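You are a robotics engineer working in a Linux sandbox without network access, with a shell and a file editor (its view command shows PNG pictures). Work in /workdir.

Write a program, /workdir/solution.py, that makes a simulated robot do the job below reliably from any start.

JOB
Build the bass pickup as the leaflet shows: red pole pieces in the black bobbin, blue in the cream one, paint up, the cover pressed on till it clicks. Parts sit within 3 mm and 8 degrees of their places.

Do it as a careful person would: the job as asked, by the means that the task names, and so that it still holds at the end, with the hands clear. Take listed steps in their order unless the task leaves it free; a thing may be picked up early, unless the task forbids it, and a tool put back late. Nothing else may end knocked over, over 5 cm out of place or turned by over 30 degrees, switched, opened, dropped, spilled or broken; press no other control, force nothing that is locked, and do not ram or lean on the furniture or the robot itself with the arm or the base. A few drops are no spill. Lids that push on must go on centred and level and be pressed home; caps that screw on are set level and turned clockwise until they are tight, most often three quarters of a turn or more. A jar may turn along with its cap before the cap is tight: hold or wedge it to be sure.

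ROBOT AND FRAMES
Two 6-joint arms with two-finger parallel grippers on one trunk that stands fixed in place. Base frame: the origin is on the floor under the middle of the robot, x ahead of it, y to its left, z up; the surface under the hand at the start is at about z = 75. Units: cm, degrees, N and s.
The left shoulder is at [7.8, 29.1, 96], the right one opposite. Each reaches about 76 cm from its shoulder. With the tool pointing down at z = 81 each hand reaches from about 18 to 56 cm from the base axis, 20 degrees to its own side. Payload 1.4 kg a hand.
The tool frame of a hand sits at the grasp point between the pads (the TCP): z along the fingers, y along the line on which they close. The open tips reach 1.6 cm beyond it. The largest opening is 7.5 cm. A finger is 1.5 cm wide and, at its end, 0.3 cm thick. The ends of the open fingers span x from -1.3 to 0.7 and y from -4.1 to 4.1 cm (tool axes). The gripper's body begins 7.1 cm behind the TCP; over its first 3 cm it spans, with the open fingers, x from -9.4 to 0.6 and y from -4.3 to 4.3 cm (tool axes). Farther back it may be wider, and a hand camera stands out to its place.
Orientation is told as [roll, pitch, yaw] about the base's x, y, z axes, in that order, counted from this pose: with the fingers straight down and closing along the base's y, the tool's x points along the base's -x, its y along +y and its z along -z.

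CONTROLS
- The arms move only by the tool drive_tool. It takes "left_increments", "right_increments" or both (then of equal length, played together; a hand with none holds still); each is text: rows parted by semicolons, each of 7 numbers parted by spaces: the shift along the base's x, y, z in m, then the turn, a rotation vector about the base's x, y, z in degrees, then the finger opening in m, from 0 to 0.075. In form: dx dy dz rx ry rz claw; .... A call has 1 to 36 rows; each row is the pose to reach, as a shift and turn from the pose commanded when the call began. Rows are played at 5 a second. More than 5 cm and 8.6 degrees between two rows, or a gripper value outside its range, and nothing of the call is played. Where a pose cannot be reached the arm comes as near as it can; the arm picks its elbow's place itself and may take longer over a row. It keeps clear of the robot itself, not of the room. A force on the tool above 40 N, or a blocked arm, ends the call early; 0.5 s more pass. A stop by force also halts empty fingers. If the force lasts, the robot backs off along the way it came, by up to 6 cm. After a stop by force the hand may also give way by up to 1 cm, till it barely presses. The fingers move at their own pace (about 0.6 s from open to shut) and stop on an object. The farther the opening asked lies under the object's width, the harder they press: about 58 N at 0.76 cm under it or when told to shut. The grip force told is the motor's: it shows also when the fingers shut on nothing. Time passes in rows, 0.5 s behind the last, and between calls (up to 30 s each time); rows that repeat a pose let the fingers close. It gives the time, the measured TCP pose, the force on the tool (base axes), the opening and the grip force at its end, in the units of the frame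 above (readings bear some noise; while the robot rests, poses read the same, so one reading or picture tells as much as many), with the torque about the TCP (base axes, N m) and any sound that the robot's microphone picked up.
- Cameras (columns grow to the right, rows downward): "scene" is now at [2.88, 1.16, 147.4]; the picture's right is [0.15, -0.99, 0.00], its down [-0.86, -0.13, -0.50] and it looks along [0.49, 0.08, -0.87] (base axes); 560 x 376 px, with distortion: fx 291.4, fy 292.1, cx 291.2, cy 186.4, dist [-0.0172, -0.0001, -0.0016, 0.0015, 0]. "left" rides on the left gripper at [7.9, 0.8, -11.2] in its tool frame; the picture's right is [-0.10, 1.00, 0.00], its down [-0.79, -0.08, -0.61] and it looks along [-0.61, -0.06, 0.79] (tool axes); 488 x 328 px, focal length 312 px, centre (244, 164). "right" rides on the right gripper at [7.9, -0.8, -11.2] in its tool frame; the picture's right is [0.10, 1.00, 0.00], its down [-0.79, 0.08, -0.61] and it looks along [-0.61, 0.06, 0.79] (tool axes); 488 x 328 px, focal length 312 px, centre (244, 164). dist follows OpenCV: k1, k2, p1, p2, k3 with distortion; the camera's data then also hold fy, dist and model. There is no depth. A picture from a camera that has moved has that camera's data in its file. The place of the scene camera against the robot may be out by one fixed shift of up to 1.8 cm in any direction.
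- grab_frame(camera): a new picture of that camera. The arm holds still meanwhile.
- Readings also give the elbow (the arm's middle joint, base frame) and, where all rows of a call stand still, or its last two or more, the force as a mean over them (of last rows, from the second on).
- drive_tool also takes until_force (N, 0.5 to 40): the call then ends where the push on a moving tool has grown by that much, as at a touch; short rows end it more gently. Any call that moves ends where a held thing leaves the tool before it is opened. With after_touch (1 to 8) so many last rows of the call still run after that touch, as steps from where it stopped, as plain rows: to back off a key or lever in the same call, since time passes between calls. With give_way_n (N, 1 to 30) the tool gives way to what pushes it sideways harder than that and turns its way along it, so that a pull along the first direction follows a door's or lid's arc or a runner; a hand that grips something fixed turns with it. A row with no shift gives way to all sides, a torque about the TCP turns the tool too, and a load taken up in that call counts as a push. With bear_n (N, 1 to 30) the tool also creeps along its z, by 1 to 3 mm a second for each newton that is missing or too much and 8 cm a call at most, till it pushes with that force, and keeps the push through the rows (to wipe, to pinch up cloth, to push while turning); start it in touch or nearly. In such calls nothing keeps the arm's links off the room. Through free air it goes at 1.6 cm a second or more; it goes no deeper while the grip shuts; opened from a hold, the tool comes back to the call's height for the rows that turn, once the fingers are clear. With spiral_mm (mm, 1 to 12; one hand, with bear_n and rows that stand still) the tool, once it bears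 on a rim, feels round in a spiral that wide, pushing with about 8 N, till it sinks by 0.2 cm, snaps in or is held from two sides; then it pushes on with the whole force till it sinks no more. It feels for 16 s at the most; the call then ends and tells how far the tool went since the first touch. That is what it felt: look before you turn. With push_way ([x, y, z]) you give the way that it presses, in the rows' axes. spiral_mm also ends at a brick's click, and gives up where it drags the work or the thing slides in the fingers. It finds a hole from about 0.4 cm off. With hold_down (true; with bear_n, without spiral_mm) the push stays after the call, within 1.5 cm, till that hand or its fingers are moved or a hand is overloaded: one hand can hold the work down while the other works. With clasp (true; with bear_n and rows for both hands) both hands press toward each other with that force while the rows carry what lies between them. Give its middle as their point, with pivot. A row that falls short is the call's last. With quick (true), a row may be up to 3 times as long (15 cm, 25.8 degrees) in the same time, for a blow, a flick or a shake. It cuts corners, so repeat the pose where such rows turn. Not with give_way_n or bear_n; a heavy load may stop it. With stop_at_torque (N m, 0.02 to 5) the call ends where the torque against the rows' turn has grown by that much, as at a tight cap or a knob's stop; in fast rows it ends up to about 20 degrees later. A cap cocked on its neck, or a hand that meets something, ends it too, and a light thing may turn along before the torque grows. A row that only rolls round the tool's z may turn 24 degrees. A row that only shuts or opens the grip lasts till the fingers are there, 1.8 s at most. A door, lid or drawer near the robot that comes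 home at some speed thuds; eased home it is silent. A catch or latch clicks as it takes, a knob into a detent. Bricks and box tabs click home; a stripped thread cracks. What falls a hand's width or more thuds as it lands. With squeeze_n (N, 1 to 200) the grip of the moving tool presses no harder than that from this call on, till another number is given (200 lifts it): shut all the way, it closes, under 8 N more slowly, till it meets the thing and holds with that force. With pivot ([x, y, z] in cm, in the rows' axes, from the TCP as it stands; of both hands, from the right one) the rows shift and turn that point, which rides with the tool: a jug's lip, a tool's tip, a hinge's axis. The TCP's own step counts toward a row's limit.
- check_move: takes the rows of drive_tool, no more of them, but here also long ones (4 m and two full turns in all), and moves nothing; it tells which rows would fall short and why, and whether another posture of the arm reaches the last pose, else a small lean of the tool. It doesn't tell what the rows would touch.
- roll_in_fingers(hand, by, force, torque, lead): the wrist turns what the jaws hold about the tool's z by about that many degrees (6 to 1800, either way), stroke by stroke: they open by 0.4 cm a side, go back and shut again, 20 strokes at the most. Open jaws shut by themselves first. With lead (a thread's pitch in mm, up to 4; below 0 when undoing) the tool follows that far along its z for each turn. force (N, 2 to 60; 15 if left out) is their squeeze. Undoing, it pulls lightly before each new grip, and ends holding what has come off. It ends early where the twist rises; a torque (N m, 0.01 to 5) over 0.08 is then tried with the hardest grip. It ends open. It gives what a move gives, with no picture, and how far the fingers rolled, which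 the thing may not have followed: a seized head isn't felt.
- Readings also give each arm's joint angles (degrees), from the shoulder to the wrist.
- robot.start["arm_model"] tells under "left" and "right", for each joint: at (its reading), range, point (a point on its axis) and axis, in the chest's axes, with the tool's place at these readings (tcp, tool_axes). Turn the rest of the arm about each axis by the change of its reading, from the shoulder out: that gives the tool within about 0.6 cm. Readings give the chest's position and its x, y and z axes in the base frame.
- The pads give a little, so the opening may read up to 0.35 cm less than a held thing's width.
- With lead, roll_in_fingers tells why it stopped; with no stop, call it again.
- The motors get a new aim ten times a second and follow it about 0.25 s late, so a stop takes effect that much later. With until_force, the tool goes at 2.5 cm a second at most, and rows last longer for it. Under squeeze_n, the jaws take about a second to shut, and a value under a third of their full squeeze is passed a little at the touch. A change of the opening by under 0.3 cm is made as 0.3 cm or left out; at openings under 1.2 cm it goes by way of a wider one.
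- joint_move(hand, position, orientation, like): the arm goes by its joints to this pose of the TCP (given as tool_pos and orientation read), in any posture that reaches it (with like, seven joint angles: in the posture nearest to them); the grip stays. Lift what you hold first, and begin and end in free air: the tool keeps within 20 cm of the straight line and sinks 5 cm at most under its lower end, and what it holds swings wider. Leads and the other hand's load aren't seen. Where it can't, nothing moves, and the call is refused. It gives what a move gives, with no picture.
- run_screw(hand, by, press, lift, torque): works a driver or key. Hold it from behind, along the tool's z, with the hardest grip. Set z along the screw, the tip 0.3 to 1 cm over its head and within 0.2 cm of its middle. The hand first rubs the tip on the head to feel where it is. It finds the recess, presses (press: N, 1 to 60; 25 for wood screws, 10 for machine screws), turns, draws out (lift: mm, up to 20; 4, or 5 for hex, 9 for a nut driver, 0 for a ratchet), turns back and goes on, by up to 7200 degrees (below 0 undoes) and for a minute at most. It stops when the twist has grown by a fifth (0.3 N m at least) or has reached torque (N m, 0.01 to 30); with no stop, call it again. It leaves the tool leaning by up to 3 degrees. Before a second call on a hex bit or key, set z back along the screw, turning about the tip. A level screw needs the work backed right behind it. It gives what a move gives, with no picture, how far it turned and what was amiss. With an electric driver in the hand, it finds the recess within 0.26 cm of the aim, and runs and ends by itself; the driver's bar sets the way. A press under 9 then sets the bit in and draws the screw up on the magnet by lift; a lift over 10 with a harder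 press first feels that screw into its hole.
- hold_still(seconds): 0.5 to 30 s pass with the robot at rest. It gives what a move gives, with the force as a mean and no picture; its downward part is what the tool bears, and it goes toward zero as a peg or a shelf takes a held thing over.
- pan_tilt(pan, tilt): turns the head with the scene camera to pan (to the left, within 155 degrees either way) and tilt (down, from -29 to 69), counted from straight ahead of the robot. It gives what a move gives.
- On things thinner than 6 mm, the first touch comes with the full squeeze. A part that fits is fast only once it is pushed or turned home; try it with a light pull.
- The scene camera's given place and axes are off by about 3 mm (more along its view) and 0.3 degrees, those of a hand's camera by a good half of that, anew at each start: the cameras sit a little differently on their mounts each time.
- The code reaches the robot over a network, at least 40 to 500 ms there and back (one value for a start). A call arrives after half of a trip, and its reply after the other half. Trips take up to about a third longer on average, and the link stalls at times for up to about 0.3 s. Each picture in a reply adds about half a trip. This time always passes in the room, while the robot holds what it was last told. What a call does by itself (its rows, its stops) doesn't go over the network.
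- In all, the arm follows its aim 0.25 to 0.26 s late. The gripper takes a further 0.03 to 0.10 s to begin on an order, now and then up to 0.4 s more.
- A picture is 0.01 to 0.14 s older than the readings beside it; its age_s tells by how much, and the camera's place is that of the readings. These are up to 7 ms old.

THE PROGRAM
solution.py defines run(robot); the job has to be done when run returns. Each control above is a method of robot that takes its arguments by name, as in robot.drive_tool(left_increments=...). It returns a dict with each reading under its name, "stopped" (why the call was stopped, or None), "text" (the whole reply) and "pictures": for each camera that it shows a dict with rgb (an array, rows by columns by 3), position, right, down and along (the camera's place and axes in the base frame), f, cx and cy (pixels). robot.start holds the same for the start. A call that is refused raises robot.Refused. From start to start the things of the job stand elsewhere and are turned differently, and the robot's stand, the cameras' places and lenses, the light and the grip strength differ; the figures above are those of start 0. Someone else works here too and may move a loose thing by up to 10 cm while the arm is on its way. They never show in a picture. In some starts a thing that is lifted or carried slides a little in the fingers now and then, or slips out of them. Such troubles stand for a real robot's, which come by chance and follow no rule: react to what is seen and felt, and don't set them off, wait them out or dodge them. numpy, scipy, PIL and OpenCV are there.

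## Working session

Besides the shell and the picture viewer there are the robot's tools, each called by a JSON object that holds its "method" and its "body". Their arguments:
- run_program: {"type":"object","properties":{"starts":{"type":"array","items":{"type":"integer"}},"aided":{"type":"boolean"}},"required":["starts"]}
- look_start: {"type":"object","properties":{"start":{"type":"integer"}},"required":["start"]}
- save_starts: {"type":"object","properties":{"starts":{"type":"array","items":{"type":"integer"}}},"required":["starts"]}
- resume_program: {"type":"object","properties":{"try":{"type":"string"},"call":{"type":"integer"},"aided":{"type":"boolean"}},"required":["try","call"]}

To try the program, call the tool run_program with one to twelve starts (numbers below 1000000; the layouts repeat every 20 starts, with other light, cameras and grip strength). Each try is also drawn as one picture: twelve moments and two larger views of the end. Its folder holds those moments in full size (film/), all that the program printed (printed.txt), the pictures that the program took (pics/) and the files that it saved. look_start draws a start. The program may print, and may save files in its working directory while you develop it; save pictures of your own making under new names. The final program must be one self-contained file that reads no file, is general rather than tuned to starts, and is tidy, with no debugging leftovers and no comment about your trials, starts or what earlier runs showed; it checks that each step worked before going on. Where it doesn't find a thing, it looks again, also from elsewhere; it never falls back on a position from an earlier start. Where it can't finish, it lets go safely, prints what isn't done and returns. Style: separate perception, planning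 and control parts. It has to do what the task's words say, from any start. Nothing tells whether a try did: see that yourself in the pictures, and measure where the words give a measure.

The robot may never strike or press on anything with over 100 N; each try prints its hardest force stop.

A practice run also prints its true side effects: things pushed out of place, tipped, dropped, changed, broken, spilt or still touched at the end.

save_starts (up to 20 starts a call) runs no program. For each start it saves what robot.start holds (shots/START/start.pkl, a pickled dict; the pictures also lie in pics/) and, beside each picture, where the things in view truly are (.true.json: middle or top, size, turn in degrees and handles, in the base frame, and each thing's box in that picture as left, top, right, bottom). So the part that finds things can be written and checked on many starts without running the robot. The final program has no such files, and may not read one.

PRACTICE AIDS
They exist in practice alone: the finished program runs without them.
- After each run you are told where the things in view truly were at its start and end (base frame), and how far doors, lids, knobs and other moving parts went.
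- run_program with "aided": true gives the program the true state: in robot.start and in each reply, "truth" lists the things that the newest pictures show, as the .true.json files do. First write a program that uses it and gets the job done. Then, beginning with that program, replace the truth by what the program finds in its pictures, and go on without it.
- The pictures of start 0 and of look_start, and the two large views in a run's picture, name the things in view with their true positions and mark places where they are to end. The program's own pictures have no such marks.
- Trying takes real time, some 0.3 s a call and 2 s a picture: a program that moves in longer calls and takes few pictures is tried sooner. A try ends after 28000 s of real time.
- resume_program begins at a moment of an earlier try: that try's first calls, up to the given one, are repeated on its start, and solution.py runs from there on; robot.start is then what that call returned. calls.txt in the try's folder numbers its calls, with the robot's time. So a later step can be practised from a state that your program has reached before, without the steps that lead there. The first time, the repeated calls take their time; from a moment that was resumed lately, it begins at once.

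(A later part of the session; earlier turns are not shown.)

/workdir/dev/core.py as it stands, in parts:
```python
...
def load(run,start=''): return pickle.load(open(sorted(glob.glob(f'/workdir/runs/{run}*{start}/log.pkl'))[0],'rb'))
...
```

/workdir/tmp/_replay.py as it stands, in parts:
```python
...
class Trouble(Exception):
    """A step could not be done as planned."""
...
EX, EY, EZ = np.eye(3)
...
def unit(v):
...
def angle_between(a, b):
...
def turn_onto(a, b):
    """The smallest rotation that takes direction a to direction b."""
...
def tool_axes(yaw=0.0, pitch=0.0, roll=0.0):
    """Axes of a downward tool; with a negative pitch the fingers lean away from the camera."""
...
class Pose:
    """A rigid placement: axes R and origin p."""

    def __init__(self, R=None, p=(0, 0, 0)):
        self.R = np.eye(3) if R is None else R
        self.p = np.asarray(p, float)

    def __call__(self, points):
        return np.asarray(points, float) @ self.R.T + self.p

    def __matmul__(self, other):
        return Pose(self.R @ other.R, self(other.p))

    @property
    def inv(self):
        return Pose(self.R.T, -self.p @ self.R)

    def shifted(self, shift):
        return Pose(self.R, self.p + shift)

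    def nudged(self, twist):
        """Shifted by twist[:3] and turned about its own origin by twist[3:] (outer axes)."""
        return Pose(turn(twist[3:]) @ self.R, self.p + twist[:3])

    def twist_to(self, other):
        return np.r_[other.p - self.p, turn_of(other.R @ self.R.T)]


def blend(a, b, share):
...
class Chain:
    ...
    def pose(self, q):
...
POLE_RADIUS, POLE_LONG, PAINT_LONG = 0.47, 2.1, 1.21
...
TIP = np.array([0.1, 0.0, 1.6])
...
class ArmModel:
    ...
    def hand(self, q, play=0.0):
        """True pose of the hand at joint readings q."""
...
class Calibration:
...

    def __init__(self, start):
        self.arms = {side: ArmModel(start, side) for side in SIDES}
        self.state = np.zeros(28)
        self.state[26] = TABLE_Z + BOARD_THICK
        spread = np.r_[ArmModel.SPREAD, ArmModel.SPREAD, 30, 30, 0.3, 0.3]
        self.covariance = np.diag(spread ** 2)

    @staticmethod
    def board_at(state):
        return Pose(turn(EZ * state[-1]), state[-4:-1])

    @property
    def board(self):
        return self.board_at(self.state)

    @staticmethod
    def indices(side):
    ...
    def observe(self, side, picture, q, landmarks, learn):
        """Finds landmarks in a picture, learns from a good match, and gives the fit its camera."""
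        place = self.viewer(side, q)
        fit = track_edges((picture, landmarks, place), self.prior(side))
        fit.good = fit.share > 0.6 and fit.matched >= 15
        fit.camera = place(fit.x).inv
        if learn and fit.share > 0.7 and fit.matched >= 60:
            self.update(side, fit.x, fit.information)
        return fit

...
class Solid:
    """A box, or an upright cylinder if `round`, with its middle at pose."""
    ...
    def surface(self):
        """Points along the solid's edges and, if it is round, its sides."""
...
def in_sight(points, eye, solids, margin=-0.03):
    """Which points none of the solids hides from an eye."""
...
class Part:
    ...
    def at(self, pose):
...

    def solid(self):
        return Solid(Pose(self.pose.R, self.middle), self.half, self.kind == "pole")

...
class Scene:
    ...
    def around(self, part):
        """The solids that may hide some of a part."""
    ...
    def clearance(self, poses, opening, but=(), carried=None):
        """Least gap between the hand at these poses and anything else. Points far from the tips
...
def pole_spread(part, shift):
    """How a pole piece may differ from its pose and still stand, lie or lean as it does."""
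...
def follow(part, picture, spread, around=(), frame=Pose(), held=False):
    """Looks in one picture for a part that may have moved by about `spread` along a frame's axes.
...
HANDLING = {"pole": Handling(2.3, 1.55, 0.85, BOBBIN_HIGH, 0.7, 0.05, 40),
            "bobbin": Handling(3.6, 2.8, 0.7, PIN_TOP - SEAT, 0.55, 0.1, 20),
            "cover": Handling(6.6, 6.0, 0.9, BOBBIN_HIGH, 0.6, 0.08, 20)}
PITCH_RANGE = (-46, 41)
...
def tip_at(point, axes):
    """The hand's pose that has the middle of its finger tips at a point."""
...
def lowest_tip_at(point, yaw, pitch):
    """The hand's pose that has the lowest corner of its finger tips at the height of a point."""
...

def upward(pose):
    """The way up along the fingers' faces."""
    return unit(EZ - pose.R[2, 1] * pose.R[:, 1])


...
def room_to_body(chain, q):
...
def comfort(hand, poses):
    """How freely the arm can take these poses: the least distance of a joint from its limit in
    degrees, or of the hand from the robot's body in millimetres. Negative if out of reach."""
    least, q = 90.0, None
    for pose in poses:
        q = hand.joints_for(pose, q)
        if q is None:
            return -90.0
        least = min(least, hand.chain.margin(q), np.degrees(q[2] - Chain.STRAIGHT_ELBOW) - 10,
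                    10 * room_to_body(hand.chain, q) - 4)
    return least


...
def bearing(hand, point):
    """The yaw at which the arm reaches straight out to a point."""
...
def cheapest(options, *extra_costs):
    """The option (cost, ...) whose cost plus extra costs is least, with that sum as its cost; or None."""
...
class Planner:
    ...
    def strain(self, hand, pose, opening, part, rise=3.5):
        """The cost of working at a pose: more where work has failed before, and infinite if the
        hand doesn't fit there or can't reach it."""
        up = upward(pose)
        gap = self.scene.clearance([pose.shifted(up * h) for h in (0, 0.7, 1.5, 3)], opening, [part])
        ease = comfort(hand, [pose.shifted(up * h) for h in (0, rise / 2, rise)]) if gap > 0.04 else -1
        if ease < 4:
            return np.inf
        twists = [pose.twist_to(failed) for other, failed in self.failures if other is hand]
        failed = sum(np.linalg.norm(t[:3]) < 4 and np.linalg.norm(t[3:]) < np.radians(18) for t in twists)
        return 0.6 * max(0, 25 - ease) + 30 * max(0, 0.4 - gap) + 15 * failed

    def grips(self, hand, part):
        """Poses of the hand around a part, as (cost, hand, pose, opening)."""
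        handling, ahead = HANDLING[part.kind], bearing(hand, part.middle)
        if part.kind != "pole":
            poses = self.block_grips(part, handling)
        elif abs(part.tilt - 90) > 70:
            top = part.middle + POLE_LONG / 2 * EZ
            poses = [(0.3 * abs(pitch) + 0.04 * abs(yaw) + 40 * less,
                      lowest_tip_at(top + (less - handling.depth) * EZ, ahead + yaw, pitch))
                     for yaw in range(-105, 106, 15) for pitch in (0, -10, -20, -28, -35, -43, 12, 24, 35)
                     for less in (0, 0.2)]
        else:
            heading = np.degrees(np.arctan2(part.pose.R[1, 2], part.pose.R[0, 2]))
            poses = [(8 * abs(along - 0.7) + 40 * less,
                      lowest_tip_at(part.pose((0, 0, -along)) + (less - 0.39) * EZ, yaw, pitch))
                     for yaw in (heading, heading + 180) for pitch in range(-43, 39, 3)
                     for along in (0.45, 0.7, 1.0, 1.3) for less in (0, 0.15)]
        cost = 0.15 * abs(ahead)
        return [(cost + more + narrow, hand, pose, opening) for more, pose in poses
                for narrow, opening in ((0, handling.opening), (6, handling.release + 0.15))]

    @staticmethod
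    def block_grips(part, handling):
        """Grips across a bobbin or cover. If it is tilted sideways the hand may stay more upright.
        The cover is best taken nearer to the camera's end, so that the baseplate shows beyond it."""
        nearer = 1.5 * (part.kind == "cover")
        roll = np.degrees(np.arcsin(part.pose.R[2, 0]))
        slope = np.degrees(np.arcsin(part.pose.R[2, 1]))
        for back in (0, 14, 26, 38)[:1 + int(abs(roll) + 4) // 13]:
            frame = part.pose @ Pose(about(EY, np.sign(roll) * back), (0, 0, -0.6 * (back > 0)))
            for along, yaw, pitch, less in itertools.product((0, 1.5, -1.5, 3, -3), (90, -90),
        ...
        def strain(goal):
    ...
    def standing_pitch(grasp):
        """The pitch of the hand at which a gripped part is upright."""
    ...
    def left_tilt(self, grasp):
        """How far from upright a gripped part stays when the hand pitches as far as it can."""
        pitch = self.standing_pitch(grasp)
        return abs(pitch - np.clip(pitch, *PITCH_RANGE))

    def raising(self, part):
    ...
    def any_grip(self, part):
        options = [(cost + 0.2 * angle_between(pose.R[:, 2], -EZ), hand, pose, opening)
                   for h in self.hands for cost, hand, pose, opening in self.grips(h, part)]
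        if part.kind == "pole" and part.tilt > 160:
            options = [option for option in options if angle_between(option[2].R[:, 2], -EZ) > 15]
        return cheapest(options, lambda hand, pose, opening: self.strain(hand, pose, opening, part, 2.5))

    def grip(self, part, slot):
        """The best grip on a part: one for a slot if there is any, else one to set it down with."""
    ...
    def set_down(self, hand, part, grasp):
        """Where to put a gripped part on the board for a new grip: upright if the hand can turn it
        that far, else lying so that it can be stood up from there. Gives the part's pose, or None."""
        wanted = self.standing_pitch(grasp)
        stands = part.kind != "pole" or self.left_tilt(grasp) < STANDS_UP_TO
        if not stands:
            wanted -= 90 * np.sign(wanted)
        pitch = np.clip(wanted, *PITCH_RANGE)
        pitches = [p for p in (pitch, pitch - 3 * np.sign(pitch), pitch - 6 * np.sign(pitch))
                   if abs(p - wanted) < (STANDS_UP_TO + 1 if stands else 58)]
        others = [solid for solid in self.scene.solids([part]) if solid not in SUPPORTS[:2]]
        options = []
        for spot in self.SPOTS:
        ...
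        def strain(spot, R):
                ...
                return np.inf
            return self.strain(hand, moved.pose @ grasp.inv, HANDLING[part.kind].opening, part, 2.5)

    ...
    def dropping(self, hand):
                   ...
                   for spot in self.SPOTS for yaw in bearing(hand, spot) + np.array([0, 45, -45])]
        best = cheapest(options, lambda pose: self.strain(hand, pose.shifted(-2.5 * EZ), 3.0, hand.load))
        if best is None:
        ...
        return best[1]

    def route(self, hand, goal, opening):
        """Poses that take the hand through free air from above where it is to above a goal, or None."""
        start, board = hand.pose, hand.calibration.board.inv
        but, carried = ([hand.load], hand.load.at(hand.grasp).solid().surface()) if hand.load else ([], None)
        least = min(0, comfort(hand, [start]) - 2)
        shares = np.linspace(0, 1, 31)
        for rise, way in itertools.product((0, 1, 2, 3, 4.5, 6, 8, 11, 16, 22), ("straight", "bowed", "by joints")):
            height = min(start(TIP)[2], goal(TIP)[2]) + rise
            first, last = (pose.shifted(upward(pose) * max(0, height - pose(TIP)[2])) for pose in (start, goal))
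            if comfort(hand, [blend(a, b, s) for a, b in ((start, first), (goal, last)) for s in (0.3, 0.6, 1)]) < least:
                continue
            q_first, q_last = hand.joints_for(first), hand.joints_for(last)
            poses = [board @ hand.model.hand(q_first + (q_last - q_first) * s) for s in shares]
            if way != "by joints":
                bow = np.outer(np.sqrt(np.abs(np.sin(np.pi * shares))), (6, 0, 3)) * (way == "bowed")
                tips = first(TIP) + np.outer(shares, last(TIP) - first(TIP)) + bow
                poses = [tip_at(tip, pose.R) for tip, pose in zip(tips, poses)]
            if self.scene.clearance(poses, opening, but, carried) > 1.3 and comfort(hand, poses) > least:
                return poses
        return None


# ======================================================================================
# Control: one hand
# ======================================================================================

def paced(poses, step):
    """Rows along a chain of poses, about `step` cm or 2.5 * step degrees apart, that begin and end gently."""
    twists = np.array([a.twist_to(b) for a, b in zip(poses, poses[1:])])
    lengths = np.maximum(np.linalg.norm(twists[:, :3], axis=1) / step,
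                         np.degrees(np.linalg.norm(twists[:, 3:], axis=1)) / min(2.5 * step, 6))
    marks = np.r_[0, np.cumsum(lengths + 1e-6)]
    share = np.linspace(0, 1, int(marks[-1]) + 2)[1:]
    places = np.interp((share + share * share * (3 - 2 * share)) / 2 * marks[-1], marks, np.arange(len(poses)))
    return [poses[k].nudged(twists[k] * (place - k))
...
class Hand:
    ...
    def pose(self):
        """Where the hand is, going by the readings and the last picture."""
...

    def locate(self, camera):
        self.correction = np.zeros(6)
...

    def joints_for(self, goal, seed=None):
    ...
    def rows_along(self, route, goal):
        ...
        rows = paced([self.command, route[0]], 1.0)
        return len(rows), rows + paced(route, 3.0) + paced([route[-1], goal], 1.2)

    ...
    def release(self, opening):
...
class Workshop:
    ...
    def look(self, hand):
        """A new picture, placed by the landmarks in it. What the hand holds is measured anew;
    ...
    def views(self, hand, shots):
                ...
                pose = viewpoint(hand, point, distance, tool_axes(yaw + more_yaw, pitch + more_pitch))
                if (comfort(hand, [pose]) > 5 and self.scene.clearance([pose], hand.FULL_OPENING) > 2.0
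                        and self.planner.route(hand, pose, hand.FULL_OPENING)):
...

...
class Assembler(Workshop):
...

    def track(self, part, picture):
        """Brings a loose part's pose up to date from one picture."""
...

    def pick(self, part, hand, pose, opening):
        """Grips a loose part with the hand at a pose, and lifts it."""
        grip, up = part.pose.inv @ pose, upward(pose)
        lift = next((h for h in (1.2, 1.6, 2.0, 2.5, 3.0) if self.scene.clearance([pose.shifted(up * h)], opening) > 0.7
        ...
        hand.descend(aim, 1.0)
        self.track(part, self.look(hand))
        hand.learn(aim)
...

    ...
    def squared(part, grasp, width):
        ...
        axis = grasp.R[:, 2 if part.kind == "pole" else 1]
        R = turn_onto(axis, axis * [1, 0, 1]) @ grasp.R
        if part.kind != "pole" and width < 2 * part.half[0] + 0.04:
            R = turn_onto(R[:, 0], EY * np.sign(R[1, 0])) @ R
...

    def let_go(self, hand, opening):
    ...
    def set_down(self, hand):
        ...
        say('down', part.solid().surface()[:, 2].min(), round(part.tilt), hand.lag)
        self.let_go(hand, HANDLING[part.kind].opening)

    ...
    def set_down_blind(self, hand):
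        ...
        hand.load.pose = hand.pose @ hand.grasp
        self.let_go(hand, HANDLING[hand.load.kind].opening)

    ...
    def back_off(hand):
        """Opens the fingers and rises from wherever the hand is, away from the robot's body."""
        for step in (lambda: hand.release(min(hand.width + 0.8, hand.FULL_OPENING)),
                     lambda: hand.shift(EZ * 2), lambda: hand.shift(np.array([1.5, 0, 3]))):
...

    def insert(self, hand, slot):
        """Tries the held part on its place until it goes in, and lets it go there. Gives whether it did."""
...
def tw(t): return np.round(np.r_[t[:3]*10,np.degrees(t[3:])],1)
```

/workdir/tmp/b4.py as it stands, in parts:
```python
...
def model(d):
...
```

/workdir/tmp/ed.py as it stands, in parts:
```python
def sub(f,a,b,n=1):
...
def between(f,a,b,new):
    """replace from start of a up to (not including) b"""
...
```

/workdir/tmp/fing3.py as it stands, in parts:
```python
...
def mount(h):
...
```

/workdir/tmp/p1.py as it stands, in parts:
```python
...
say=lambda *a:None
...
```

```bash
cd /workdir && cat src/f_finding.py; cat dev/build.sh dev/rec.py dev/replay.py tmp/ed.py tmp/log.sh tmp/t5.py tmp/pics.py
```

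```text
# ======================================================================================
# Perception: finding the parts
# ======================================================================================

class Volume:
    """Gathers what several pictures show at each point of a grid over the table."""

    LOW, STEP, SHAPE = np.array([-14.5, -42.0, -0.75]), 0.25, (17, 350, 128)

    def __init__(self):
        points = self.point(np.moveaxis(np.indices(self.SHAPE), 0, -1))
        self.open = np.all([solid.distance(points) > -0.7 for solid in BACKGROUND], 0)

    def point(self, index):
        return self.LOW + self.STEP * np.asarray(index)[..., ::-1]

    def cast(self, picture, image):
        """The image's value at each grid point."""
        lens = np.array([[picture.focal, 0, picture.centre[0]], [0, picture.focal, picture.centre[1]], [0, 0, 1]])
        planes = [np.c_[self.STEP * EX, self.STEP * EY, self.point((k, 0, 0)) - picture.camera.p]
                  for k in range(self.SHAPE[0])]
        return np.array([cv2.warpPerspective(image.astype(np.float32), lens @ picture.camera.R.T @ plane,
                                             self.SHAPE[:0:-1], flags=cv2.INTER_LINEAR | cv2.WARP_INVERSE_MAP)
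                         for plane in planes])

    def views(self, pictures):
        return sum(self.cast(p, p.clear) for p in pictures)

    def paint(self, pictures, colour):
        """The share of the pictures that show paint around each grid point."""
        share = sum(self.cast(p, p.paint(colour)) for p in pictures) / (self.views(pictures) + 0.5)
        return ndimage.uniform_filter(share, 3) * self.open

    def edges(self, pictures):
        """Evidence for a level edge of each direction through each grid point."""
        total = np.zeros((DIRECTIONS, *self.SHAPE), np.uint8)
        for picture in pictures:
            pixels, tangents = picture.edge_points()
            along = picture.on_level(pixels + tangents, 0) - picture.on_level(pixels, 0)
            bins = np.arctan2(along[:, 1], along[:, 0]) / np.pi * DIRECTIONS
            marks = np.zeros_like(total)
            for k in range(self.SHAPE[0]):
                points = picture.on_level(pixels, self.point((k, 0, 0))[2])
                i, j, _ = np.round((points - self.LOW) / self.STEP).astype(int).T
                inside = (i >= 0) & (i < self.SHAPE[2]) & (j >= 0) & (j < self.SHAPE[1])
                for rounded in (np.floor, np.ceil):
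                    marks[rounded(bins[inside]).astype(int) % DIRECTIONS, k, j[inside], i[inside]] = 1
            total += marks + cv2.dilate(marks.reshape(-1, self.SHAPE[2]), np.ones((3, 3))).reshape(total.shape)
        return (total * (40 * self.open / (self.views(pictures) + 1))).astype(np.int16)

    def best_poses(self, evidence, edges, attitudes, count):
        """The poses, from among attitudes at given heights, in which the edges have most evidence."""
        pad = np.array([12, 24, 24])
        evidence = np.pad(evidence, [(0, 0)] + [(n, n) for n in pad])
        best, which = np.zeros(self.SHAPE[1:], np.int16), np.zeros(self.SHAPE[1:], int)
        for number, attitude in enumerate(attitudes):
            tangents = edges.tangents @ attitude.R.T
            bins = np.round(np.arctan2(tangents[:, 1], tangents[:, 0]) / np.pi * DIRECTIONS).astype(int)
            cells = np.round((attitude(edges.points) - self.LOW * EZ) / self.STEP).astype(int)[:, ::-1] + pad
            score = np.zeros_like(best)
            for direction, (k, j, i) in zip(bins % DIRECTIONS, cells):
                score += evidence[direction, k, j:j + best.shape[0], i:i + best.shape[1]]
            which[score > best] = number
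            np.maximum(best, score, out=best)
        for _ in range(count):
            j, i = np.unravel_index(best.argmax(), best.shape)
            yield attitudes[which[j, i]].shifted(self.point((0, j, i)) * [1, 1, 0])
            best[max(0, j - 4):j + 5, max(0, i - 4):i + 5] = 0


def information_of(spread):
    """Information of a pose that may shift (cm) and turn (degrees) by about `spread`."""
    return np.diag((np.r_[spread[:3], np.radians(spread[3:])] + 1e-4) ** -2)


def views_of(part, pictures, edges=None):
    base = part.pose
    return [(p, edges or part.edges(p.camera.inv @ base), lambda x, eye=p.camera.inv: eye @ base.nudged(x))
            for p in pictures]


def fit_part(part, pictures, spread, reaches=(4, 3, 2), edges=None):
    """Moves a part to where its edges fit the pictures best."""
    fit = fit_edges(views_of(part, pictures, edges), information_of(spread), reaches)
    part.pose = part.pose.nudged(fit.x)
    return fit


def showing(pictures, point):
    return [p for p in pictures if p.shows(p.project(point + box_corners((-1, -1, 0), (1, 1, 0)))).any()]


TOP_FACES = {"bobbin": rectangle((0, 0, 0), BOBBIN_HALF, 1.2, 0)
             + sum(circle((0, y, 0), BORE_RADIUS, 8) for y in BORE_Y),
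             "cover": rectangle((0, 0, 0), COVER_HALF, 0.9, 0)
             + sum(circle((x, y, 0), COVER_BORE, 6) for x in (-PIN_X, PIN_X) for y in BORE_Y)}


def block_attitudes(kind):
    """How a bobbin or cover may lie: level, or tilted over an edge, with the height of its top."""
    corners = Part(kind, "", Pose()).solid().outline()
    leans = [np.eye(3)] + [about(axis, tilt) for tilt in (8, 15, 23, 31, 40) for axis in (EX, EY, -EX, -EY)]
    turns = [lean @ about(EZ, yaw) for lean in leans for yaw in range(0, 180, 5)]
    poses = [Pose(R, EZ * (level - (corners @ R[2]).min())) for R in turns for level in (-BOARD_THICK, 0)]
    return [pose for pose in poses if pose.p[2] < 2 * SIZES[kind][2] + 0.7]


def settle(part, pictures, scene):
    """Fits a bobbin or cover in a pose in which it can rest, and notes how well that fits."""
    fit_part(part, pictures, (0.3, 0.3, 0.15, 4, 4, 4), (6, 4, 3))
    free = part.pose
    level = min((-BOARD_THICK, 0), key=lambda z: abs(z + part.half[2] - part.middle[2]))
    flat = Pose(turn_onto(free.R[:, 2], EZ) @ free.R, np.r_[free.p[:2], level + 2 * part.half[2]])
    results = []
    for pose, loose, worth in ((flat, 0, 1.0), (scene.resting(part), 1, 0.97), (free, 2, 0.85)):
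        part.pose = pose
        fit = fit_part(part, pictures, (0.2, 0.2, 0.02 * loose ** 2, 0.5 * loose ** 2, 0.5 * loose ** 2, 3))
        results.append((fit.matched / (fit.shown + 40) * worth - max(0, abs(scene.gap_under(part)) - 0.25), part.pose))
    outline, part.pose = max(results, key=lambda result: result[0])
    holes = part.edges(Pose(None, -EZ))
    fits = [fit_part(copy.copy(part), [p], (0.06, 0.06, 0, 0, 0, 0.5), (2, 2), holes[holes.drop == 0])
            for p in pictures if angle_between(p.camera.p - part.pose.p, part.pose.R[:, 2]) < 62]
    part.sureness = (outline + sum(f.matched for f in fits) / (sum(f.shown for f in fits) + 30)) / 2


def shade(part, pictures):
    """Whether a bobbin's top face is black or cream."""
    spots = part.pose([(x, y, 0) for x in (-0.8, 0.8) for y in (-3.8, -1.9, 0, 1.9, 3.8)])
    ratios = []
    for picture in pictures:
        pixels = picture.project(spots)
        usual = np.median(picture.level[picture.clear > 0])
        ratios += list(sample(picture.level, pixels)[picture.shows(pixels)] / usual)
    return "cream" if ratios and np.median(ratios) > 0.85 else "black"


def find_block(kind, pictures, scene, volume):
    """The likeliest bobbin or cover that the pictures show, apart from those in the scene."""
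    pictures = [p.hiding(RACKS + [part.solid() for part in scene.parts]) for p in pictures]
    guesses = []
    for pose in volume.best_poses(volume.edges(pictures), TOP_FACES[kind], block_attitudes(kind), 10):
        guesses.append(Part(kind, "black", pose))
        settle(guesses[-1], showing(pictures, pose.p), scene)
        if guesses[-1].sureness > 0.75:
            break
    part = max(guesses, key=lambda guess: guess.sureness)
    if kind == "bobbin":
        part.colour = shade(part, pictures)
    return part


def paint_patches(point, colour, pictures):
    """For each picture that shows a pole's worth of paint near a point: the picture, the pixels
    around the point, and how clearly each shows paint."""
    for picture in pictures:
        radius = 1.05 * picture.focal / np.linalg.norm(point - picture.camera.p)
        steps = np.linspace(-radius, radius, 25)
        disc = np.stack(np.meshgrid(steps, steps), -1).reshape(-1, 2)
        disc = disc[np.hypot(*disc.T) <= radius] + picture.project(point)
        paint = sample(picture.paint(colour), disc)
        if picture.shows(disc).mean() > 0.85 and 0.1 < paint.mean() < 0.7:
            yield picture, disc, paint


def paint_middle(point, colour, pictures):
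    """The middle of the patch of paint that several pictures show near a point."""
    for _ in range(3):
        normal, right = 0.02 * np.eye(3), 0.02 * point
        for picture, disc, paint in paint_patches(point, colour, pictures):
            ray = unit(picture.rays(paint @ disc / paint.sum()))
            across = np.eye(3) - np.outer(ray, ray)
            normal, right = normal + across, right + across @ picture.camera.p
        point = np.linalg.solve(normal, right)
    return point


def meets_paint(pose, eye, rays):
    """Which rays from the eye meet a pole piece at this pose on its paint, and how far along."""
    eye, rays = pose.inv(eye), rays @ pose.R + 1e-9
    square, middle = (rays[:, :2] ** 2).sum(1), -rays[:, :2] @ eye[:2]
    chord = np.sqrt(np.maximum(middle ** 2 - square * (eye[:2] @ eye[:2] - POLE_RADIUS ** 2), 0))
    ends = np.sort((np.array([[0], [-POLE_LONG]]) - eye[2]) / rays[:, 2], 0)
    enter, leave = np.maximum((middle - chord) / square, ends[0]), np.minimum((middle + chord) / square, ends[1])
    return (enter < leave) & (eye[2] + enter * rays[:, 2] > -PAINT_LONG), enter


def paint_mismatch(pose, patches):
    """How unlike the patches of paint are to those that a pole piece at this pose would show.
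    Near pictures count most, and a patch may come out a little small."""
    misses, weights = [], []
    for picture, disc, paint in patches:
        expected = meets_paint(pose, picture.camera.p, picture.rays(disc))[0] + 1e-6
        shift = expected @ disc / expected.sum() - paint @ disc / paint.sum()
        expected = meets_paint(pose, picture.camera.p, picture.rays(disc + shift))[0]
        misses.append(np.where(expected, 0.7 * (1 - paint), 1.3 * paint).sum() / (paint.sum() + expected.sum()) * 2)
        weights.append(np.linalg.norm(picture.camera.p - pose.p) ** -3)
    return np.average(misses, weights=weights)


def edge_support(part, pictures):
    """How much speaks for a part's edges in the pictures."""
    layouts = [(p, *p.layout(edges, place(np.zeros(6)))) for p, edges, place in views_of(part, pictures)]
    return sum(p.support(pixels[usable], normals[usable]) for p, pixels, normals, usable in layouts)


POLE_AXES = [(EZ, 0.0), (-EZ, 0.5)] + [(about(EZ, yaw) @ about(EY, tilt) @ EZ, 0.2 if tilt == 90 else 1.0)
                                       for tilt in (30, 60, 90, 120) for yaw in range(0, 360, 15)]


def orient_pole(colour, point, pictures, scene):
    """The pole piece whose paint is near a point (standing, upside down, lying or leaning), or None."""
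    middle = paint_middle(point, colour, pictures)
    patches = list(paint_patches(middle, colour, pictures))
    pictures = [picture for picture, _, _ in patches]
    scored = []
    for axis, rarity in POLE_AXES:
        part = Part("pole", colour, Pose(turn_onto(EZ, axis), middle + axis * PAINT_LONG / 2))
        gap = abs(scene.gap_under(part))
        if gap < 0.6 and len(patches) > 1:
            scored.append((rarity + (gap / 0.25) ** 2 + 12 * paint_mismatch(part.pose, patches)
                           - 0.08 * edge_support(part, pictures) / len(pictures), part))
    if not scored:
        return None
    part = min(scored, key=lambda pair: pair[0])[1]
    if abs(part.tilt % 90 - 45) > 40:
        foot = part.solid().surface()[:, 2].min()
        levels = scene.floors(part)
        part.pose = part.pose.shifted(EZ * (levels[np.abs(levels - foot).argmin()] - foot))
    fit_part(part, pictures, pole_spread(part, 0.15), (3, 2))
    return part


def pole_spread(part, shift):
    """How a pole piece may differ from its pose and still stand, lie or lean as it does."""
    if abs(part.tilt % 90 - 45) < 40:
        return shift, shift, 0.1, 8, 8, 8
    return shift, shift, 0, 0, 0, 8 * (abs(part.tilt - 90) < 5)


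def find_pole(colour, pictures, scene, volume):
    """The clearest pole piece of a colour that the pictures show apart from those in the scene, or None."""
    pictures = [p.hiding([part.solid() for part in scene.parts if part.colour == colour]) for p in pictures]
    scores = volume.paint(pictures, colour)
    for _ in range(6):
        k, j, i = np.unravel_index(scores.argmax(), scores.shape)
        if scores[k, j, i] < 0.5:
            break
        part = orient_pole(colour, volume.point((k, j, i)), pictures, scene)
        if part:
            part.sureness = scores[k, j, i]
            return part
        scores[:, max(0, j - 4):j + 5, max(0, i - 4):i + 5] = 0
    return None


def paint_score(part, picture, around):
    """How well the paint around a pole piece agrees with its pose: 1 at best, about 0 if it is too
    dark or hidden to tell, less if the pole isn't there."""
    eye, middle = picture.camera.p, part.pose((0, 0, -PAINT_LONG / 2))
    distance = picture.camera.inv(middle)[2]
    steps = np.linspace(-1, 1, 25) * picture.focal / max(distance, 2)
    pixels = np.stack(np.meshgrid(steps, steps), -1).reshape(-1, 2) + picture.project(middle)
    rays = picture.rays(pixels)
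    expected, along = meets_paint(part.pose, eye, rays)
    shown = picture.shows(pixels) & in_sight(eye + rays * np.where(expected, along, distance)[:, None], eye, around, 0.03)
    paint = sample(picture.paint(part.colour, wary=False), pixels)
    bare = (1 - paint) * np.clip((sample(picture.smooth, pixels).mean(1) - 15) / 25, 0, 1)
    return (np.where(expected, paint - 0.5 * bare, -0.7 * paint) @ shown) / ((expected & shown).sum() + 10)


def follow(part, picture, spread, around=(), frame=Pose(), held=False):
    """Looks in one picture for a part that may have moved by about `spread` along a frame's axes.
    The fit has the part's pose, a score to compare fits by, and whether the part was seen."""
    local, eye = frame.inv @ part.pose, picture.camera.inv @ frame
    edges = part.edges(eye @ local)
    edges = edges[in_sight(part.pose(edges.points), picture.camera.p, around)]
    if held and part.kind == "pole":
        edges = edges[edges.points[:, 2] > -PAINT_LONG - 0.01]  # bare metal mirrors what is near it
    view = picture, edges, lambda x: eye @ local.nudged(x)
    information = information_of(spread)
    fits = [fit_edges([view], information, (3, 2, 2), guess)
            for guess in [np.zeros(6)] + search_edges(view, information, 4)]
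    for fit in fits:
        fit.pose = frame @ local.nudged(fit.x)
        fit.score = fit.matched - 0.35 * fit.shown - 0.5 * fit.x @ information @ fit.x
        fit.seen = fit.share > 0.5 and fit.matched > 40
        if part.kind == "pole":
            paint = fit.paint = paint_score(part.at(fit.pose), picture, around)
            fit.score += 30 * paint
            fit.seen = paint > 0.1 or (paint > -0.15 and fit.share > 0.55 and fit.matched > 15)
    return max(fits, key=lambda fit: fit.score)


def height_in_place(part, pictures, scene):
    """How far above its place a part sits that should be there: inf if the pictures show that it
    isn't there, and nan if they don't show the place."""
    fits = [follow(part, picture, (0.03, 0.03, 0.4, 1.5, 1, 0.5), scene.around(part)) for picture in pictures]
    for f in fits: say('in place', str(part), tw(f.x), f.matched, f.shown, round(getattr(f, 'paint', 0), 2))
    heights = [part.at(fit.pose).top - part.top if fit.seen else np.inf
               for fit in fits if fit.shown > (12 if part.kind == "pole" else 60)]
    return sorted(heights)[(len(heights) - 1) // 2] if heights else np.nan


#!/bin/bash
# build.sh [extra files]: development build with recorder;  R="run call" to resume
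cd /workdir; cat src/*.py dev/rec.py "$@" > solution.py
if [ -n "$R" ]; then set -- $R; echo "RESUME=('$(basename $(ls -d runs/$1* | head -1))',$2)" >> solution.py; fi
python3 -m py_compile solution.py
import pickle,time as _time,traceback as _tb
np.set_printoptions(suppress=True,linewidth=170,precision=2)
ALL=False;LOG=[];QUIET=[0];NOTES=[];SAYF=[]
def _pack(r):
    r=dict(r);r['pictures']={c:dict(p,rgb=cv2.imencode('.png',np.ascontiguousarray(p['rgb']))[1]) for c,p in (r.get('pictures') or {}).items()};return r
def _unpack(r):
    r=dict(r);r['pictures']={c:dict(p,rgb=cv2.imdecode(p['rgb'],1)) for c,p in r['pictures'].items()};return r
class Rec:
    def __init__(s,robot):
        s._r=robot;s.start=robot.start;s.Refused=robot.Refused;s.truth={};s.old=[]
        if globals().get('RESUME'):
            st,old,_=pickle.load(open(f'/workdir/runs/{RESUME[0]}/log.pkl','rb'));s.start=_unpack(st);s.old=old[:RESUME[1]]
        s._note(s.start);QUIET[0]=len(s.old);s.off={}
        for side in SIDES: s.off[side]=[Pose(),Pose()]
    def _follow(s,k,which,r):
        for side in SIDES:
            t=k.get(side+'_increments')
            if t:
                a=np.array(t.split(';')[-1].split(),float);s.off[side][which]=s.off[side][which].nudged(np.r_[a[:3]*100,np.radians(a[3:6])])
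                if 'commanded pose is now' in r['text'] or 'out of reach' in r['text']: s.off[side][which]=Pose()
    def _adjust(s,k):
        k=dict(k)
        for side in SIDES:
            t=k.get(side+'_increments')
            if t and s.off[side]:
                mine,true=s.off[side];rows=[]
                for row in t.split(';'):
                    a=np.array(row.split(),float);w=true.twist_to(mine.nudged(np.r_[a[:3]*100,np.radians(a[3:6])]))
                    rows.append(' '.join('%.6f'%v for v in (*w[:3]/100,*np.degrees(w[3:]),a[6])))
                k[side+'_increments']=';'.join(rows);s.off[side]=None
        return k
    def _note(s,r):
        for t in r.get('truth') or []: s.truth[(t['name'],tuple(np.round(t['centre'])))]=t
    def __getattr__(s,n):
        f=getattr(s._r,n)
        def g(**k):
            if len(LOG)<len(s.old):
                m,kk,r=s.old[len(LOG)];LOG.append((m,kk,r))
                assert m==n,('diverged',len(LOG),m,n)
                for key in k:
                    if key.endswith('increments'):
                        a,b=[np.array(t.split(';')[-1].split(),float) for t in (k[key],kk[key])]
                        if np.abs(a-b)[:3].max()>5e-3: print('replay differs at',len(LOG),a-b)
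                if isinstance(r,tuple): raise s.Refused(r[1])
                s._follow(k,0,r);s._follow(kk,1,r)
                r=_unpack(r);s._note(r);return r
            if s.old: k=s._adjust(k)
            try: r=f(**k)
            except s.Refused as e: LOG.append((n,k,('refused',str(e))));raise
            LOG.append((n,k,_pack(r)));s._note(r);return r
        return g
def extra(r): return [l for l in r['text'].split('\n') if not l.startswith(('time','left_','right_','chest','left joints','right joints'))]
def _plain(o):
    if isinstance(o,Calibration): return dict(state=o.state.copy(),cov=o.covariance.copy(),mounts={k:a.mount.p.copy() for k,a in o.arms.items()})
    if isinstance(o,Scene): return [(p.kind,p.colour,p.pose.R.copy(),p.pose.p.copy(),p.fitted) for p in o.parts]
    if isinstance(o,Pose): return (o.R.copy(),o.p.copy())
    return o
def note(*a): NOTES.append((len(LOG),[_plain(o) for o in a]))
def say(*a):
    if len(LOG)>=QUIET[0]:
        if not SAYF: SAYF.append(None if __name__=='sol' else open('say.txt','w',1))
        _print('[%d]'%len(LOG),*[np.round(x,2) if isinstance(x,(np.ndarray,float)) else x for x in a],file=SAYF[0])
_run=globals().get('run')
def run(robot):
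    R=Rec(robot)
    try: globals().get('experiment',_run)(R)
    except Exception: _tb.print_exc(file=__import__('sys').stdout)
    finally:
        with open('log.pkl','wb') as f: pickle.dump((_pack(R.start),LOG,NOTES),f)
_print=print
def print(*a,**k):
    if a and str(a[0]).startswith('Trying'):
        say('TROUBLE',*a,[l.name for l in _tb.extract_tb(__import__('sys').exc_info()[2])][2:])
        if __name__!='sol': _print('[%d]'%len(LOG),a[0][14:])
    else: _print(*a,**k)
def tw(t): return np.round(np.r_[t[:3]*10,np.degrees(t[3:])],1)
# offline replay of a run's own solution.py (or current build) with hooks
import sys,glob,pickle,re,numpy as np,cv2
sys.path.insert(0,'/workdir/dev')
from core import draw,tile
def replay(run,stop=None,hook=None,code=None,quiet=False):
    d=sorted(glob.glob(f'/workdir/runs/{run}*'))[0];run=d.split('/')[-1]
    n=len(pickle.load(open(d+'/log.pkl','rb'))[1]);stop=stop or n
    src=open(code or d+'/solution.py').read();G={'__name__':'sol'}
    open('/workdir/tmp/_replay.py','w').write(src);exec(compile(src,'/workdir/tmp/_replay.py','exec'),G);G['RESUME']=(run,stop)
    class End(BaseException): pass
    class Dummy:
        start=None
        class Refused(Exception): pass
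        def __getattr__(s,n):
            def g(**k): raise End()
            return g
    if hook: hook(G)
    R=G['Rec'](Dummy())
    if not quiet: G['QUIET'][0]=0
    try: G.get('experiment',G['_run'])(R)
    except End: pass
    return G
def sub(f,a,b,n=1):
    f=f if '/' in f else __import__('glob').glob(f'/workdir/src/{f}_*.py')[0]
    s=open(f).read();assert a in s,(f,a);open(f,'w').write(s.replace(a,b,n))
def between(f,a,b,new):
    """replace from start of a up to (not including) b"""
    f=f if '/' in f else __import__('glob').glob(f'/workdir/src/{f}_*.py')[0]
    s=open(f).read();i=s.index(a);j=s.index(b,i+1) if b else len(s);open(f,'w').write(s[:i]+new+s[j:])
#!/bin/bash
# log.sh run [extra grep -v pattern]
grep -v "\]    ray\|\] track\|\] found\|\] trial\|\] in place\|\] press \|\] pick error\|\] lowered\|\] grasp  ${2:+\|$2}" /workdir/runs/$1*/say.txt -h | cut -c1-170
import sys; sys.path.insert(0,'/workdir/dev')
from replay import *
def hook(G):
    P=G['Planner'];old=P.route
    def route(self,hand,goal,opening):
        r=old(self,hand,goal,opening)
        if r is None and len(G['LOG'])==int(sys.argv[2]):
            pickle.dump(0,open('/dev/null','wb'));g=type('g',(),G);TIP=G['TIP'];comfort=G['comfort'];upward=G['upward']
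            start=hand.pose;print('start',start(TIP),np.degrees(hand.q),comfort(hand,[start]),'goal',goal(TIP),np.degrees(hand.joints_for(goal)),comfort(hand,[goal]))
            but,carried=([hand.load],hand.load.at(hand.grasp).solid().surface()) if hand.load else ([],None)
            for rise in (0,1,2,3,4.5,6,8,11,16):
                h=min(start(TIP)[2],goal(TIP)[2])+rise;first,last=(p.shifted(upward(p)*max(0,h-p(TIP)[2])) for p in (start,goal))
                qa,qb=hand.joints_for(first),hand.joints_for(last)
                if qa is None or qb is None: continue
                sh=np.linspace(0,1,31);poses=[hand.calibration.board.inv@hand.model.hand(qa+(qb-qa)*s) for s in sh];st=[G['tip_at'](first(TIP)+(last(TIP)-first(TIP))*s,p.R) for s,p in zip(sh,poses)]
                print(rise,[round(comfort(hand,x),1) for x in ([first],[last],st,poses)],[round(self.scene.clearance(x,opening,but,carried),2) for x in ([first],[last],st,poses)])
            raise SystemExit
        return r
    P.route=route
replay(sys.argv[1],int(sys.argv[2])+1,hook,quiet=True)
import sys; sys.path.insert(0,'/workdir/dev')
from core import *
# pics.py run cols zoom w h gamma idx...   (call numbers; a-b ranges), crop around the tips
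run=sys.argv[1];cols=int(sys.argv[2]);z=float(sys.argv[3]);w,h=int(sys.argv[4]),int(sys.argv[5]);gam=float(sys.argv[6])
st,LOG,N=rload(run);ims=[]
for a in sys.argv[7:]:
    r=[int(x) for x in a.split('-')]
    for i in range(r[0],min(r[-1],len(LOG))+1):
        if LOG[i-1][0]!='grab_frame': continue
        im=cv2.imdecode(list(LOG[i-1][2]['pictures'].values())[0]['rgb'],1)[::-1,::-1,::-1].copy()
        if w<488: im=cv2.getRectSubPix(im,(w,h),(243.5,min(215,327.5-h/2)))
        im=cv2.resize((255*(im/255.)**gam).astype(np.uint8),None,fx=z,fy=z,interpolation=cv2.INTER_CUBIC if z>1 else cv2.INTER_AREA)
        cv2.putText(im,str(i),(3,14),0,0.5,(0,255,255),1);ims.append(im)
tile(ims,cols);print(len(ims))
```

```bash
cd /workdir && cat > tmp/e1.py <<'EOF'
import sys; sys.path.insert(0,'/workdir/tmp')
from ed import *
between('g','    def route(self, hand, goal, opening):',None,'''    def route(self, hand, goal, opening):
        """Poses that take the hand through free air from above where it is to above a goal, or None."""
        start, board = hand.pose, hand.calibration.board.inv
        but, carried = ([hand.load], hand.load.at(hand.grasp).solid().surface()) if hand.load else ([], None)
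        ease_now, ease_then = comfort(hand, [start]), comfort(hand, [goal])
        shares = np.linspace(0, 1, 31)

        def lack(ease):
            return np.inf if ease < min(0, ease_now - 2) else max(0, min(12, ease_now, ease_then) - 2 - ease)

        @functools.cache
        def ends(rise):
            height = min(start(TIP)[2], goal(TIP)[2]) + rise
            return [pose.shifted(upward(pose) * max(0, height - pose(TIP)[2])) for pose in (start, goal)]

        @functools.cache
        def poses(rise, way):
            first, last = ends(rise)
            q_first, q_last = hand.joints_for(first), hand.joints_for(last)
            swung = [board @ hand.model.hand(q_first + (q_last - q_first) * s) for s in shares]
            bow = np.outer(np.sqrt(np.abs(np.sin(np.pi * shares))), (4, 0, 3)) * (way == "bowed")
            tips = first(TIP) + np.outer(shares, last(TIP) - first(TIP)) + bow
            return swung if way == "by joints" else [tip_at(tip, pose.R) for tip, pose in zip(tips, swung)]

        best = cheapest([(rise + cost, rise, way) for rise in (0, 1, 2, 3, 4.5, 6, 8, 11, 16, 22)
                         for cost, way in ((0, "straight"), (4, "by joints"), (10, "bowed"))],
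                        lambda rise, _: max(lack(comfort(hand, [blend(end, top, s) for s in (0.3, 0.6, 1)]))
                                            for end, top in zip((start, goal), ends(rise))),
                        lambda *way: 0 if self.scene.clearance(poses(*way), opening, but, carried) > 1.3 else np.inf,
                        lambda *way: 2 * lack(comfort(hand, poses(*way))))
        return best and poses(*best[1:])


''')
sub('g','10 * room_to_body(hand.chain, q) - 4)','10 * room_to_body(hand.chain, q) + 5)')
sub('g','''        return 0.6 * max(0, 25 - ease) + 30 * max(0, 0.4 - gap) + 15 * failed
''','''        blind = not in_sight(pose(TIP)[None] + 0.3 * EZ, pose(hand.model.mount.p), self.scene.around(part))[0]
        return 0.6 * max(0, 25 - ease) + 2 * max(0, 12 - ease) + 30 * max(0, 0.4 - gap) + 15 * failed + 25 * blind
''')
sub('g','''"""The cost of working at a pose: more where work has failed before, and infinite if the
        hand doesn't fit there or can't reach it."""''','''"""The cost of working at a pose: more where the camera's view is blocked or work has failed
        before, and infinite if the hand doesn't fit there or can't reach it."""''')
sub('g','poses = [(8 * abs(along - 0.7) + 40 * less,','poses = [(8 * abs(along - 0.7) + 40 * less + 0.5 * max(0, -25 - pitch),')
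sub('i','comfort(hand, [pose]) > 5 and','comfort(hand, [pose]) > 10 and')
sub('h','return len(rows), rows + paced(route, 3.0)','return len(rows), rows + paced(route, 2.0 if self.load else 3.0)')
between('j','    def track(self, part, picture):','    def pick(','''    def track(self, part, found, picture):
        """Brings a loose part's pose up to date from one picture, near the pose it was found in."""
        lean = 1.0 if part.tilt > 3 else 0.2
        spread = pole_spread(part, 0.25, 0.1) if part.kind == "pole" else (0.25, 0.25, 0.1, lean, lean, 2)
        fit = follow(part.at(found), picture, spread, self.scene.around(part))
        say('track', tw(fit.x), fit.matched, fit.shown, round(getattr(fit, 'paint', 0), 2))
        if fit.seen:
            part.pose = fit.pose
        elif fit.shown > 12:
            raise Trouble(f"the {part} isn't where it was")

''')
sub('j','grip, up = part.pose.inv @ pose, upward(pose)','found, grip, up = part.pose, part.pose.inv @ pose, upward(pose)')
sub('j','self.track(part, self.look(hand))','self.track(part, found, self.look(hand))',2)
sub('f','def pole_spread(part, shift):','def pole_spread(part, shift, rise=0.0):')
sub('f','return shift, shift, 0, 0, 0, 8 *','return shift, shift, rise, 0, 0, 8 *')
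sub('f','fit.seen = paint > 0.1 or (paint','fit.seen = paint > (-0.25 if held else 0.1) or (paint')
sub('d','fit.good = fit.share > 0.6 and fit.matched >= 15','fit.good = fit.share > (0.45 if fit.matched > 120 else 0.6) and fit.matched >= 15')
EOF
python3 tmp/e1.py && python3 --version && dev/build.sh && cat tmp/p1.py | head -50
```

```text
Python 3.13.15
# offline planning check on the surveyed layouts
import sys; sys.path.insert(0,'/workdir/dev')
from surv import *
say=lambda *a:None
def desc(plan):
    if not plan: return '-'
    c,h,pose,op=plan;return '%s%.0f(y%.0f p%.0f r%.0f)'%(h.side[0],c,np.degrees(np.arctan2(-pose.R[1,0],-pose.R[0,0])),np.degrees(np.arcsin(pose.R[2,0])),np.degrees(np.arcsin(pose.R[2,1])))
V=Volume()
for r in RUNS:
    if sys.argv[1:] and r[9:] not in sys.argv[1:]: continue
    R=Replay(r);A=Assembler(R);T=R.NOTES[-1][1][1];A.calibration.state[24:26]=[t['centre'][:2] for t in T if t['name']=='pickup baseplate'][0]
    f=f'/workdir/tmp/parts_{r}.pkl'
    if not os.path.exists(f):
        P=survey(r)
        for s in sorted(slots(),key=lambda s:-s.half[0]): A.scene.parts.append(A.find(s,P))
        pickle.dump([(p.kind,p.colour,p.pose.R,p.pose.p) for p in A.scene.parts],open(f,'wb'))
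    A.scene.parts[:]=[Part(k,c,Pose(R_,p)) for k,c,R_,p in pickle.load(open(f,'rb'))]
    o=[];t0=time.time()
    for s in slots():
        part=min([p for p in A.scene.parts if not p.fitted and str(p)==str(s)],key=lambda p:(p.tilt>3,np.linalg.norm(p.middle)));d=''
        for it in range(3):
            plan=A.planner.direct(part,s)
            if plan: d+=desc(plan) if it or plan[0]>30 else plan[1].side[0]+'%.0f'%plan[0];break
            plan=(A.planner.raising(part) if part.kind=='pole' else None) or A.planner.any_grip(part);d+=desc(plan)+'>'
            if not plan: break
            g=A.planner.set_down(plan[1],part,plan[2].inv@part.pose)
            if not g: d+='noroom';break
            part.pose=g;d+='[%.0f,%.0f t%.0f]'%(*part.middle[:2],part.tilt)
            if part.tilt<45: part.pose=Pose(turn_onto(g.R[:,2],EZ)@g.R,np.r_[g.p[:2],2*part.half[2]])
        o.append(d);part.pose=s.pose;part.fitted=True
    print(r[9:],'%.0fs'%(time.time()-t0),' '.join(o))
```

```bash
cd /workdir && cat > tmp/e2.py <<'EOF'
import sys; sys.path.insert(0,'/workdir/tmp')
from ed import *
between('g','    def grips(self, hand, part):','    @staticmethod\n    def block_grips','''    def grips(self, hand, part):
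        """Poses of the hand around a part, as (cost, hand, pose, opening)."""
        handling, ahead = HANDLING[part.kind], bearing(hand, part.middle)
        if part.kind != "pole":
            poses = self.block_grips(part, handling)
        elif abs(part.tilt - 90) > 70:
            top = part.middle + POLE_LONG / 2 * EZ
            poses = [(0.3 * abs(pitch) + 0.04 * abs(yaw) + 40 * less,
                      lowest_tip_at(top + (less - handling.depth) * EZ, ahead + yaw, pitch))
                     for yaw in range(-105, 106, 15) for pitch in (0, -10, -20, -28, -35, -43, 12, 24, 35)
                     for less in (0, 0.2)]
        else:
            poses = [(8 * abs(along - 0.7) + 40 * less + 0.5 * max(0, -25 - pitch),
                      lowest_tip_at(part.pose((0, 0, -along)) + (less - 0.39) * EZ, part.heading + yaw, pitch))
                     for yaw in (0, 180) for pitch in range(-43, 39, 3)
                     for along in (0.45, 0.7, 1.0, 1.3) for less in (0, 0.15)]
        return [(0.15 * abs(ahead) + cost + narrow, hand, pose, opening) for cost, pose in poses
                for narrow, opening in ((0, handling.opening), (6, handling.release + 0.15))]

    @staticmethod
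    def end_grips(hand, part):
        """Grips on the two ends of a lying pole piece, for one that lies against something."""
        axis = part.pose.R[:, 2]
        for side, pitch, aside, height in itertools.product((1, -1), (0, 15, -15, 30, -30), (0, 0.3, -0.3), (-0.3, -0.05)):
            R = tool_axes(part.heading + 90 * side, pitch)
            point = part.middle + aside * unit(np.cross(axis, EZ)) + (height + 0.53 * abs(R[2, 0])) * EZ
            pose = tip_at(point, turn_onto(axis * [1, 1, 0], axis) @ R)
            yield 30 + 0.3 * abs(pitch) + 20 * (abs(aside) + height), hand, pose, POLE_LONG + 1.0

''')
sub('g','''        pitch = self.standing_pitch(grasp)
        return abs(pitch - np.clip(pitch, *PITCH_RANGE))
''','''        pitch = self.standing_pitch(grasp)
        return 90 if by_the_ends(grasp) else abs(pitch - np.clip(pitch, *PITCH_RANGE))
''')
sub('g','''            options = [option for option in options if angle_between(option[2].R[:, 2], -EZ) > 15]
''','''            options = [option for option in options if angle_between(option[2].R[:, 2], -EZ) > 15]
        if part.kind == "pole" and abs(part.tilt - 90) < 25:
            options += [grip for hand in self.hands for grip in self.end_grips(hand, part)]
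''')
sub('g','''        if not stands:
            wanted -= 90 * np.sign(wanted)
''','''        if not stands:
            wanted = 0 if by_the_ends(grasp) else wanted - 90 * np.sign(wanted)
''')
sub('g','return self.strain(hand, moved.pose @ grasp.inv, HANDLING[part.kind].opening, part, 2.5)','return self.strain(hand, moved.pose @ grasp.inv, hand.loosened, part, 2.5)')
sub('g','self.strain(hand, pose.shifted(-2.5 * EZ), 3.0, hand.load))','self.strain(hand, pose.shifted(-2.5 * EZ), hand.loosened, hand.load))')
sub('g','''def upward(pose):''','''def by_the_ends(grasp):
    """Whether a pole piece is held along its length."""
    return abs(grasp.R[1, 2]) > 0.8


def upward(pose):''')
sub('e','''    def solid(self):
        return Solid(Pose(self.pose.R, self.middle)''','''    @property
    def heading(self):
        """The direction (degrees) to which its top is tilted."""
        return np.degrees(np.arctan2(self.pose.R[1, 2], self.pose.R[0, 2]))

    def solid(self):
        return Solid(Pose(self.pose.R, self.middle)''')
sub('h','''    def locate(self, camera):''','''    @property
    def loosened(self):
        """An opening that frees what the fingers hold."""
        return min(self.width + 1.3, self.FULL_OPENING)

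    def locate(self, camera):''')
sub('j','self.let_go(hand, HANDLING[part.kind].opening)','self.let_go(hand, hand.loosened)')
sub('j','self.let_go(hand, HANDLING[hand.load.kind].opening)','self.let_go(hand, hand.loosened)')
sub('j','hand.release(min(hand.width + 0.8, hand.FULL_OPENING))','hand.release(hand.loosened)')
sub('j','''        R = turn_onto(axis, axis * [1, 0, 1]) @ grasp.R
''','''        R = turn_onto(axis, axis * ([0, 1, 0] if part.kind == "pole" and by_the_ends(grasp) else [1, 0, 1])) @ grasp.R
''')
EOF
python3 tmp/e2.py && dev/build.sh && cp -r src bak/src_c6a && echo ok
```

```text
ok
```

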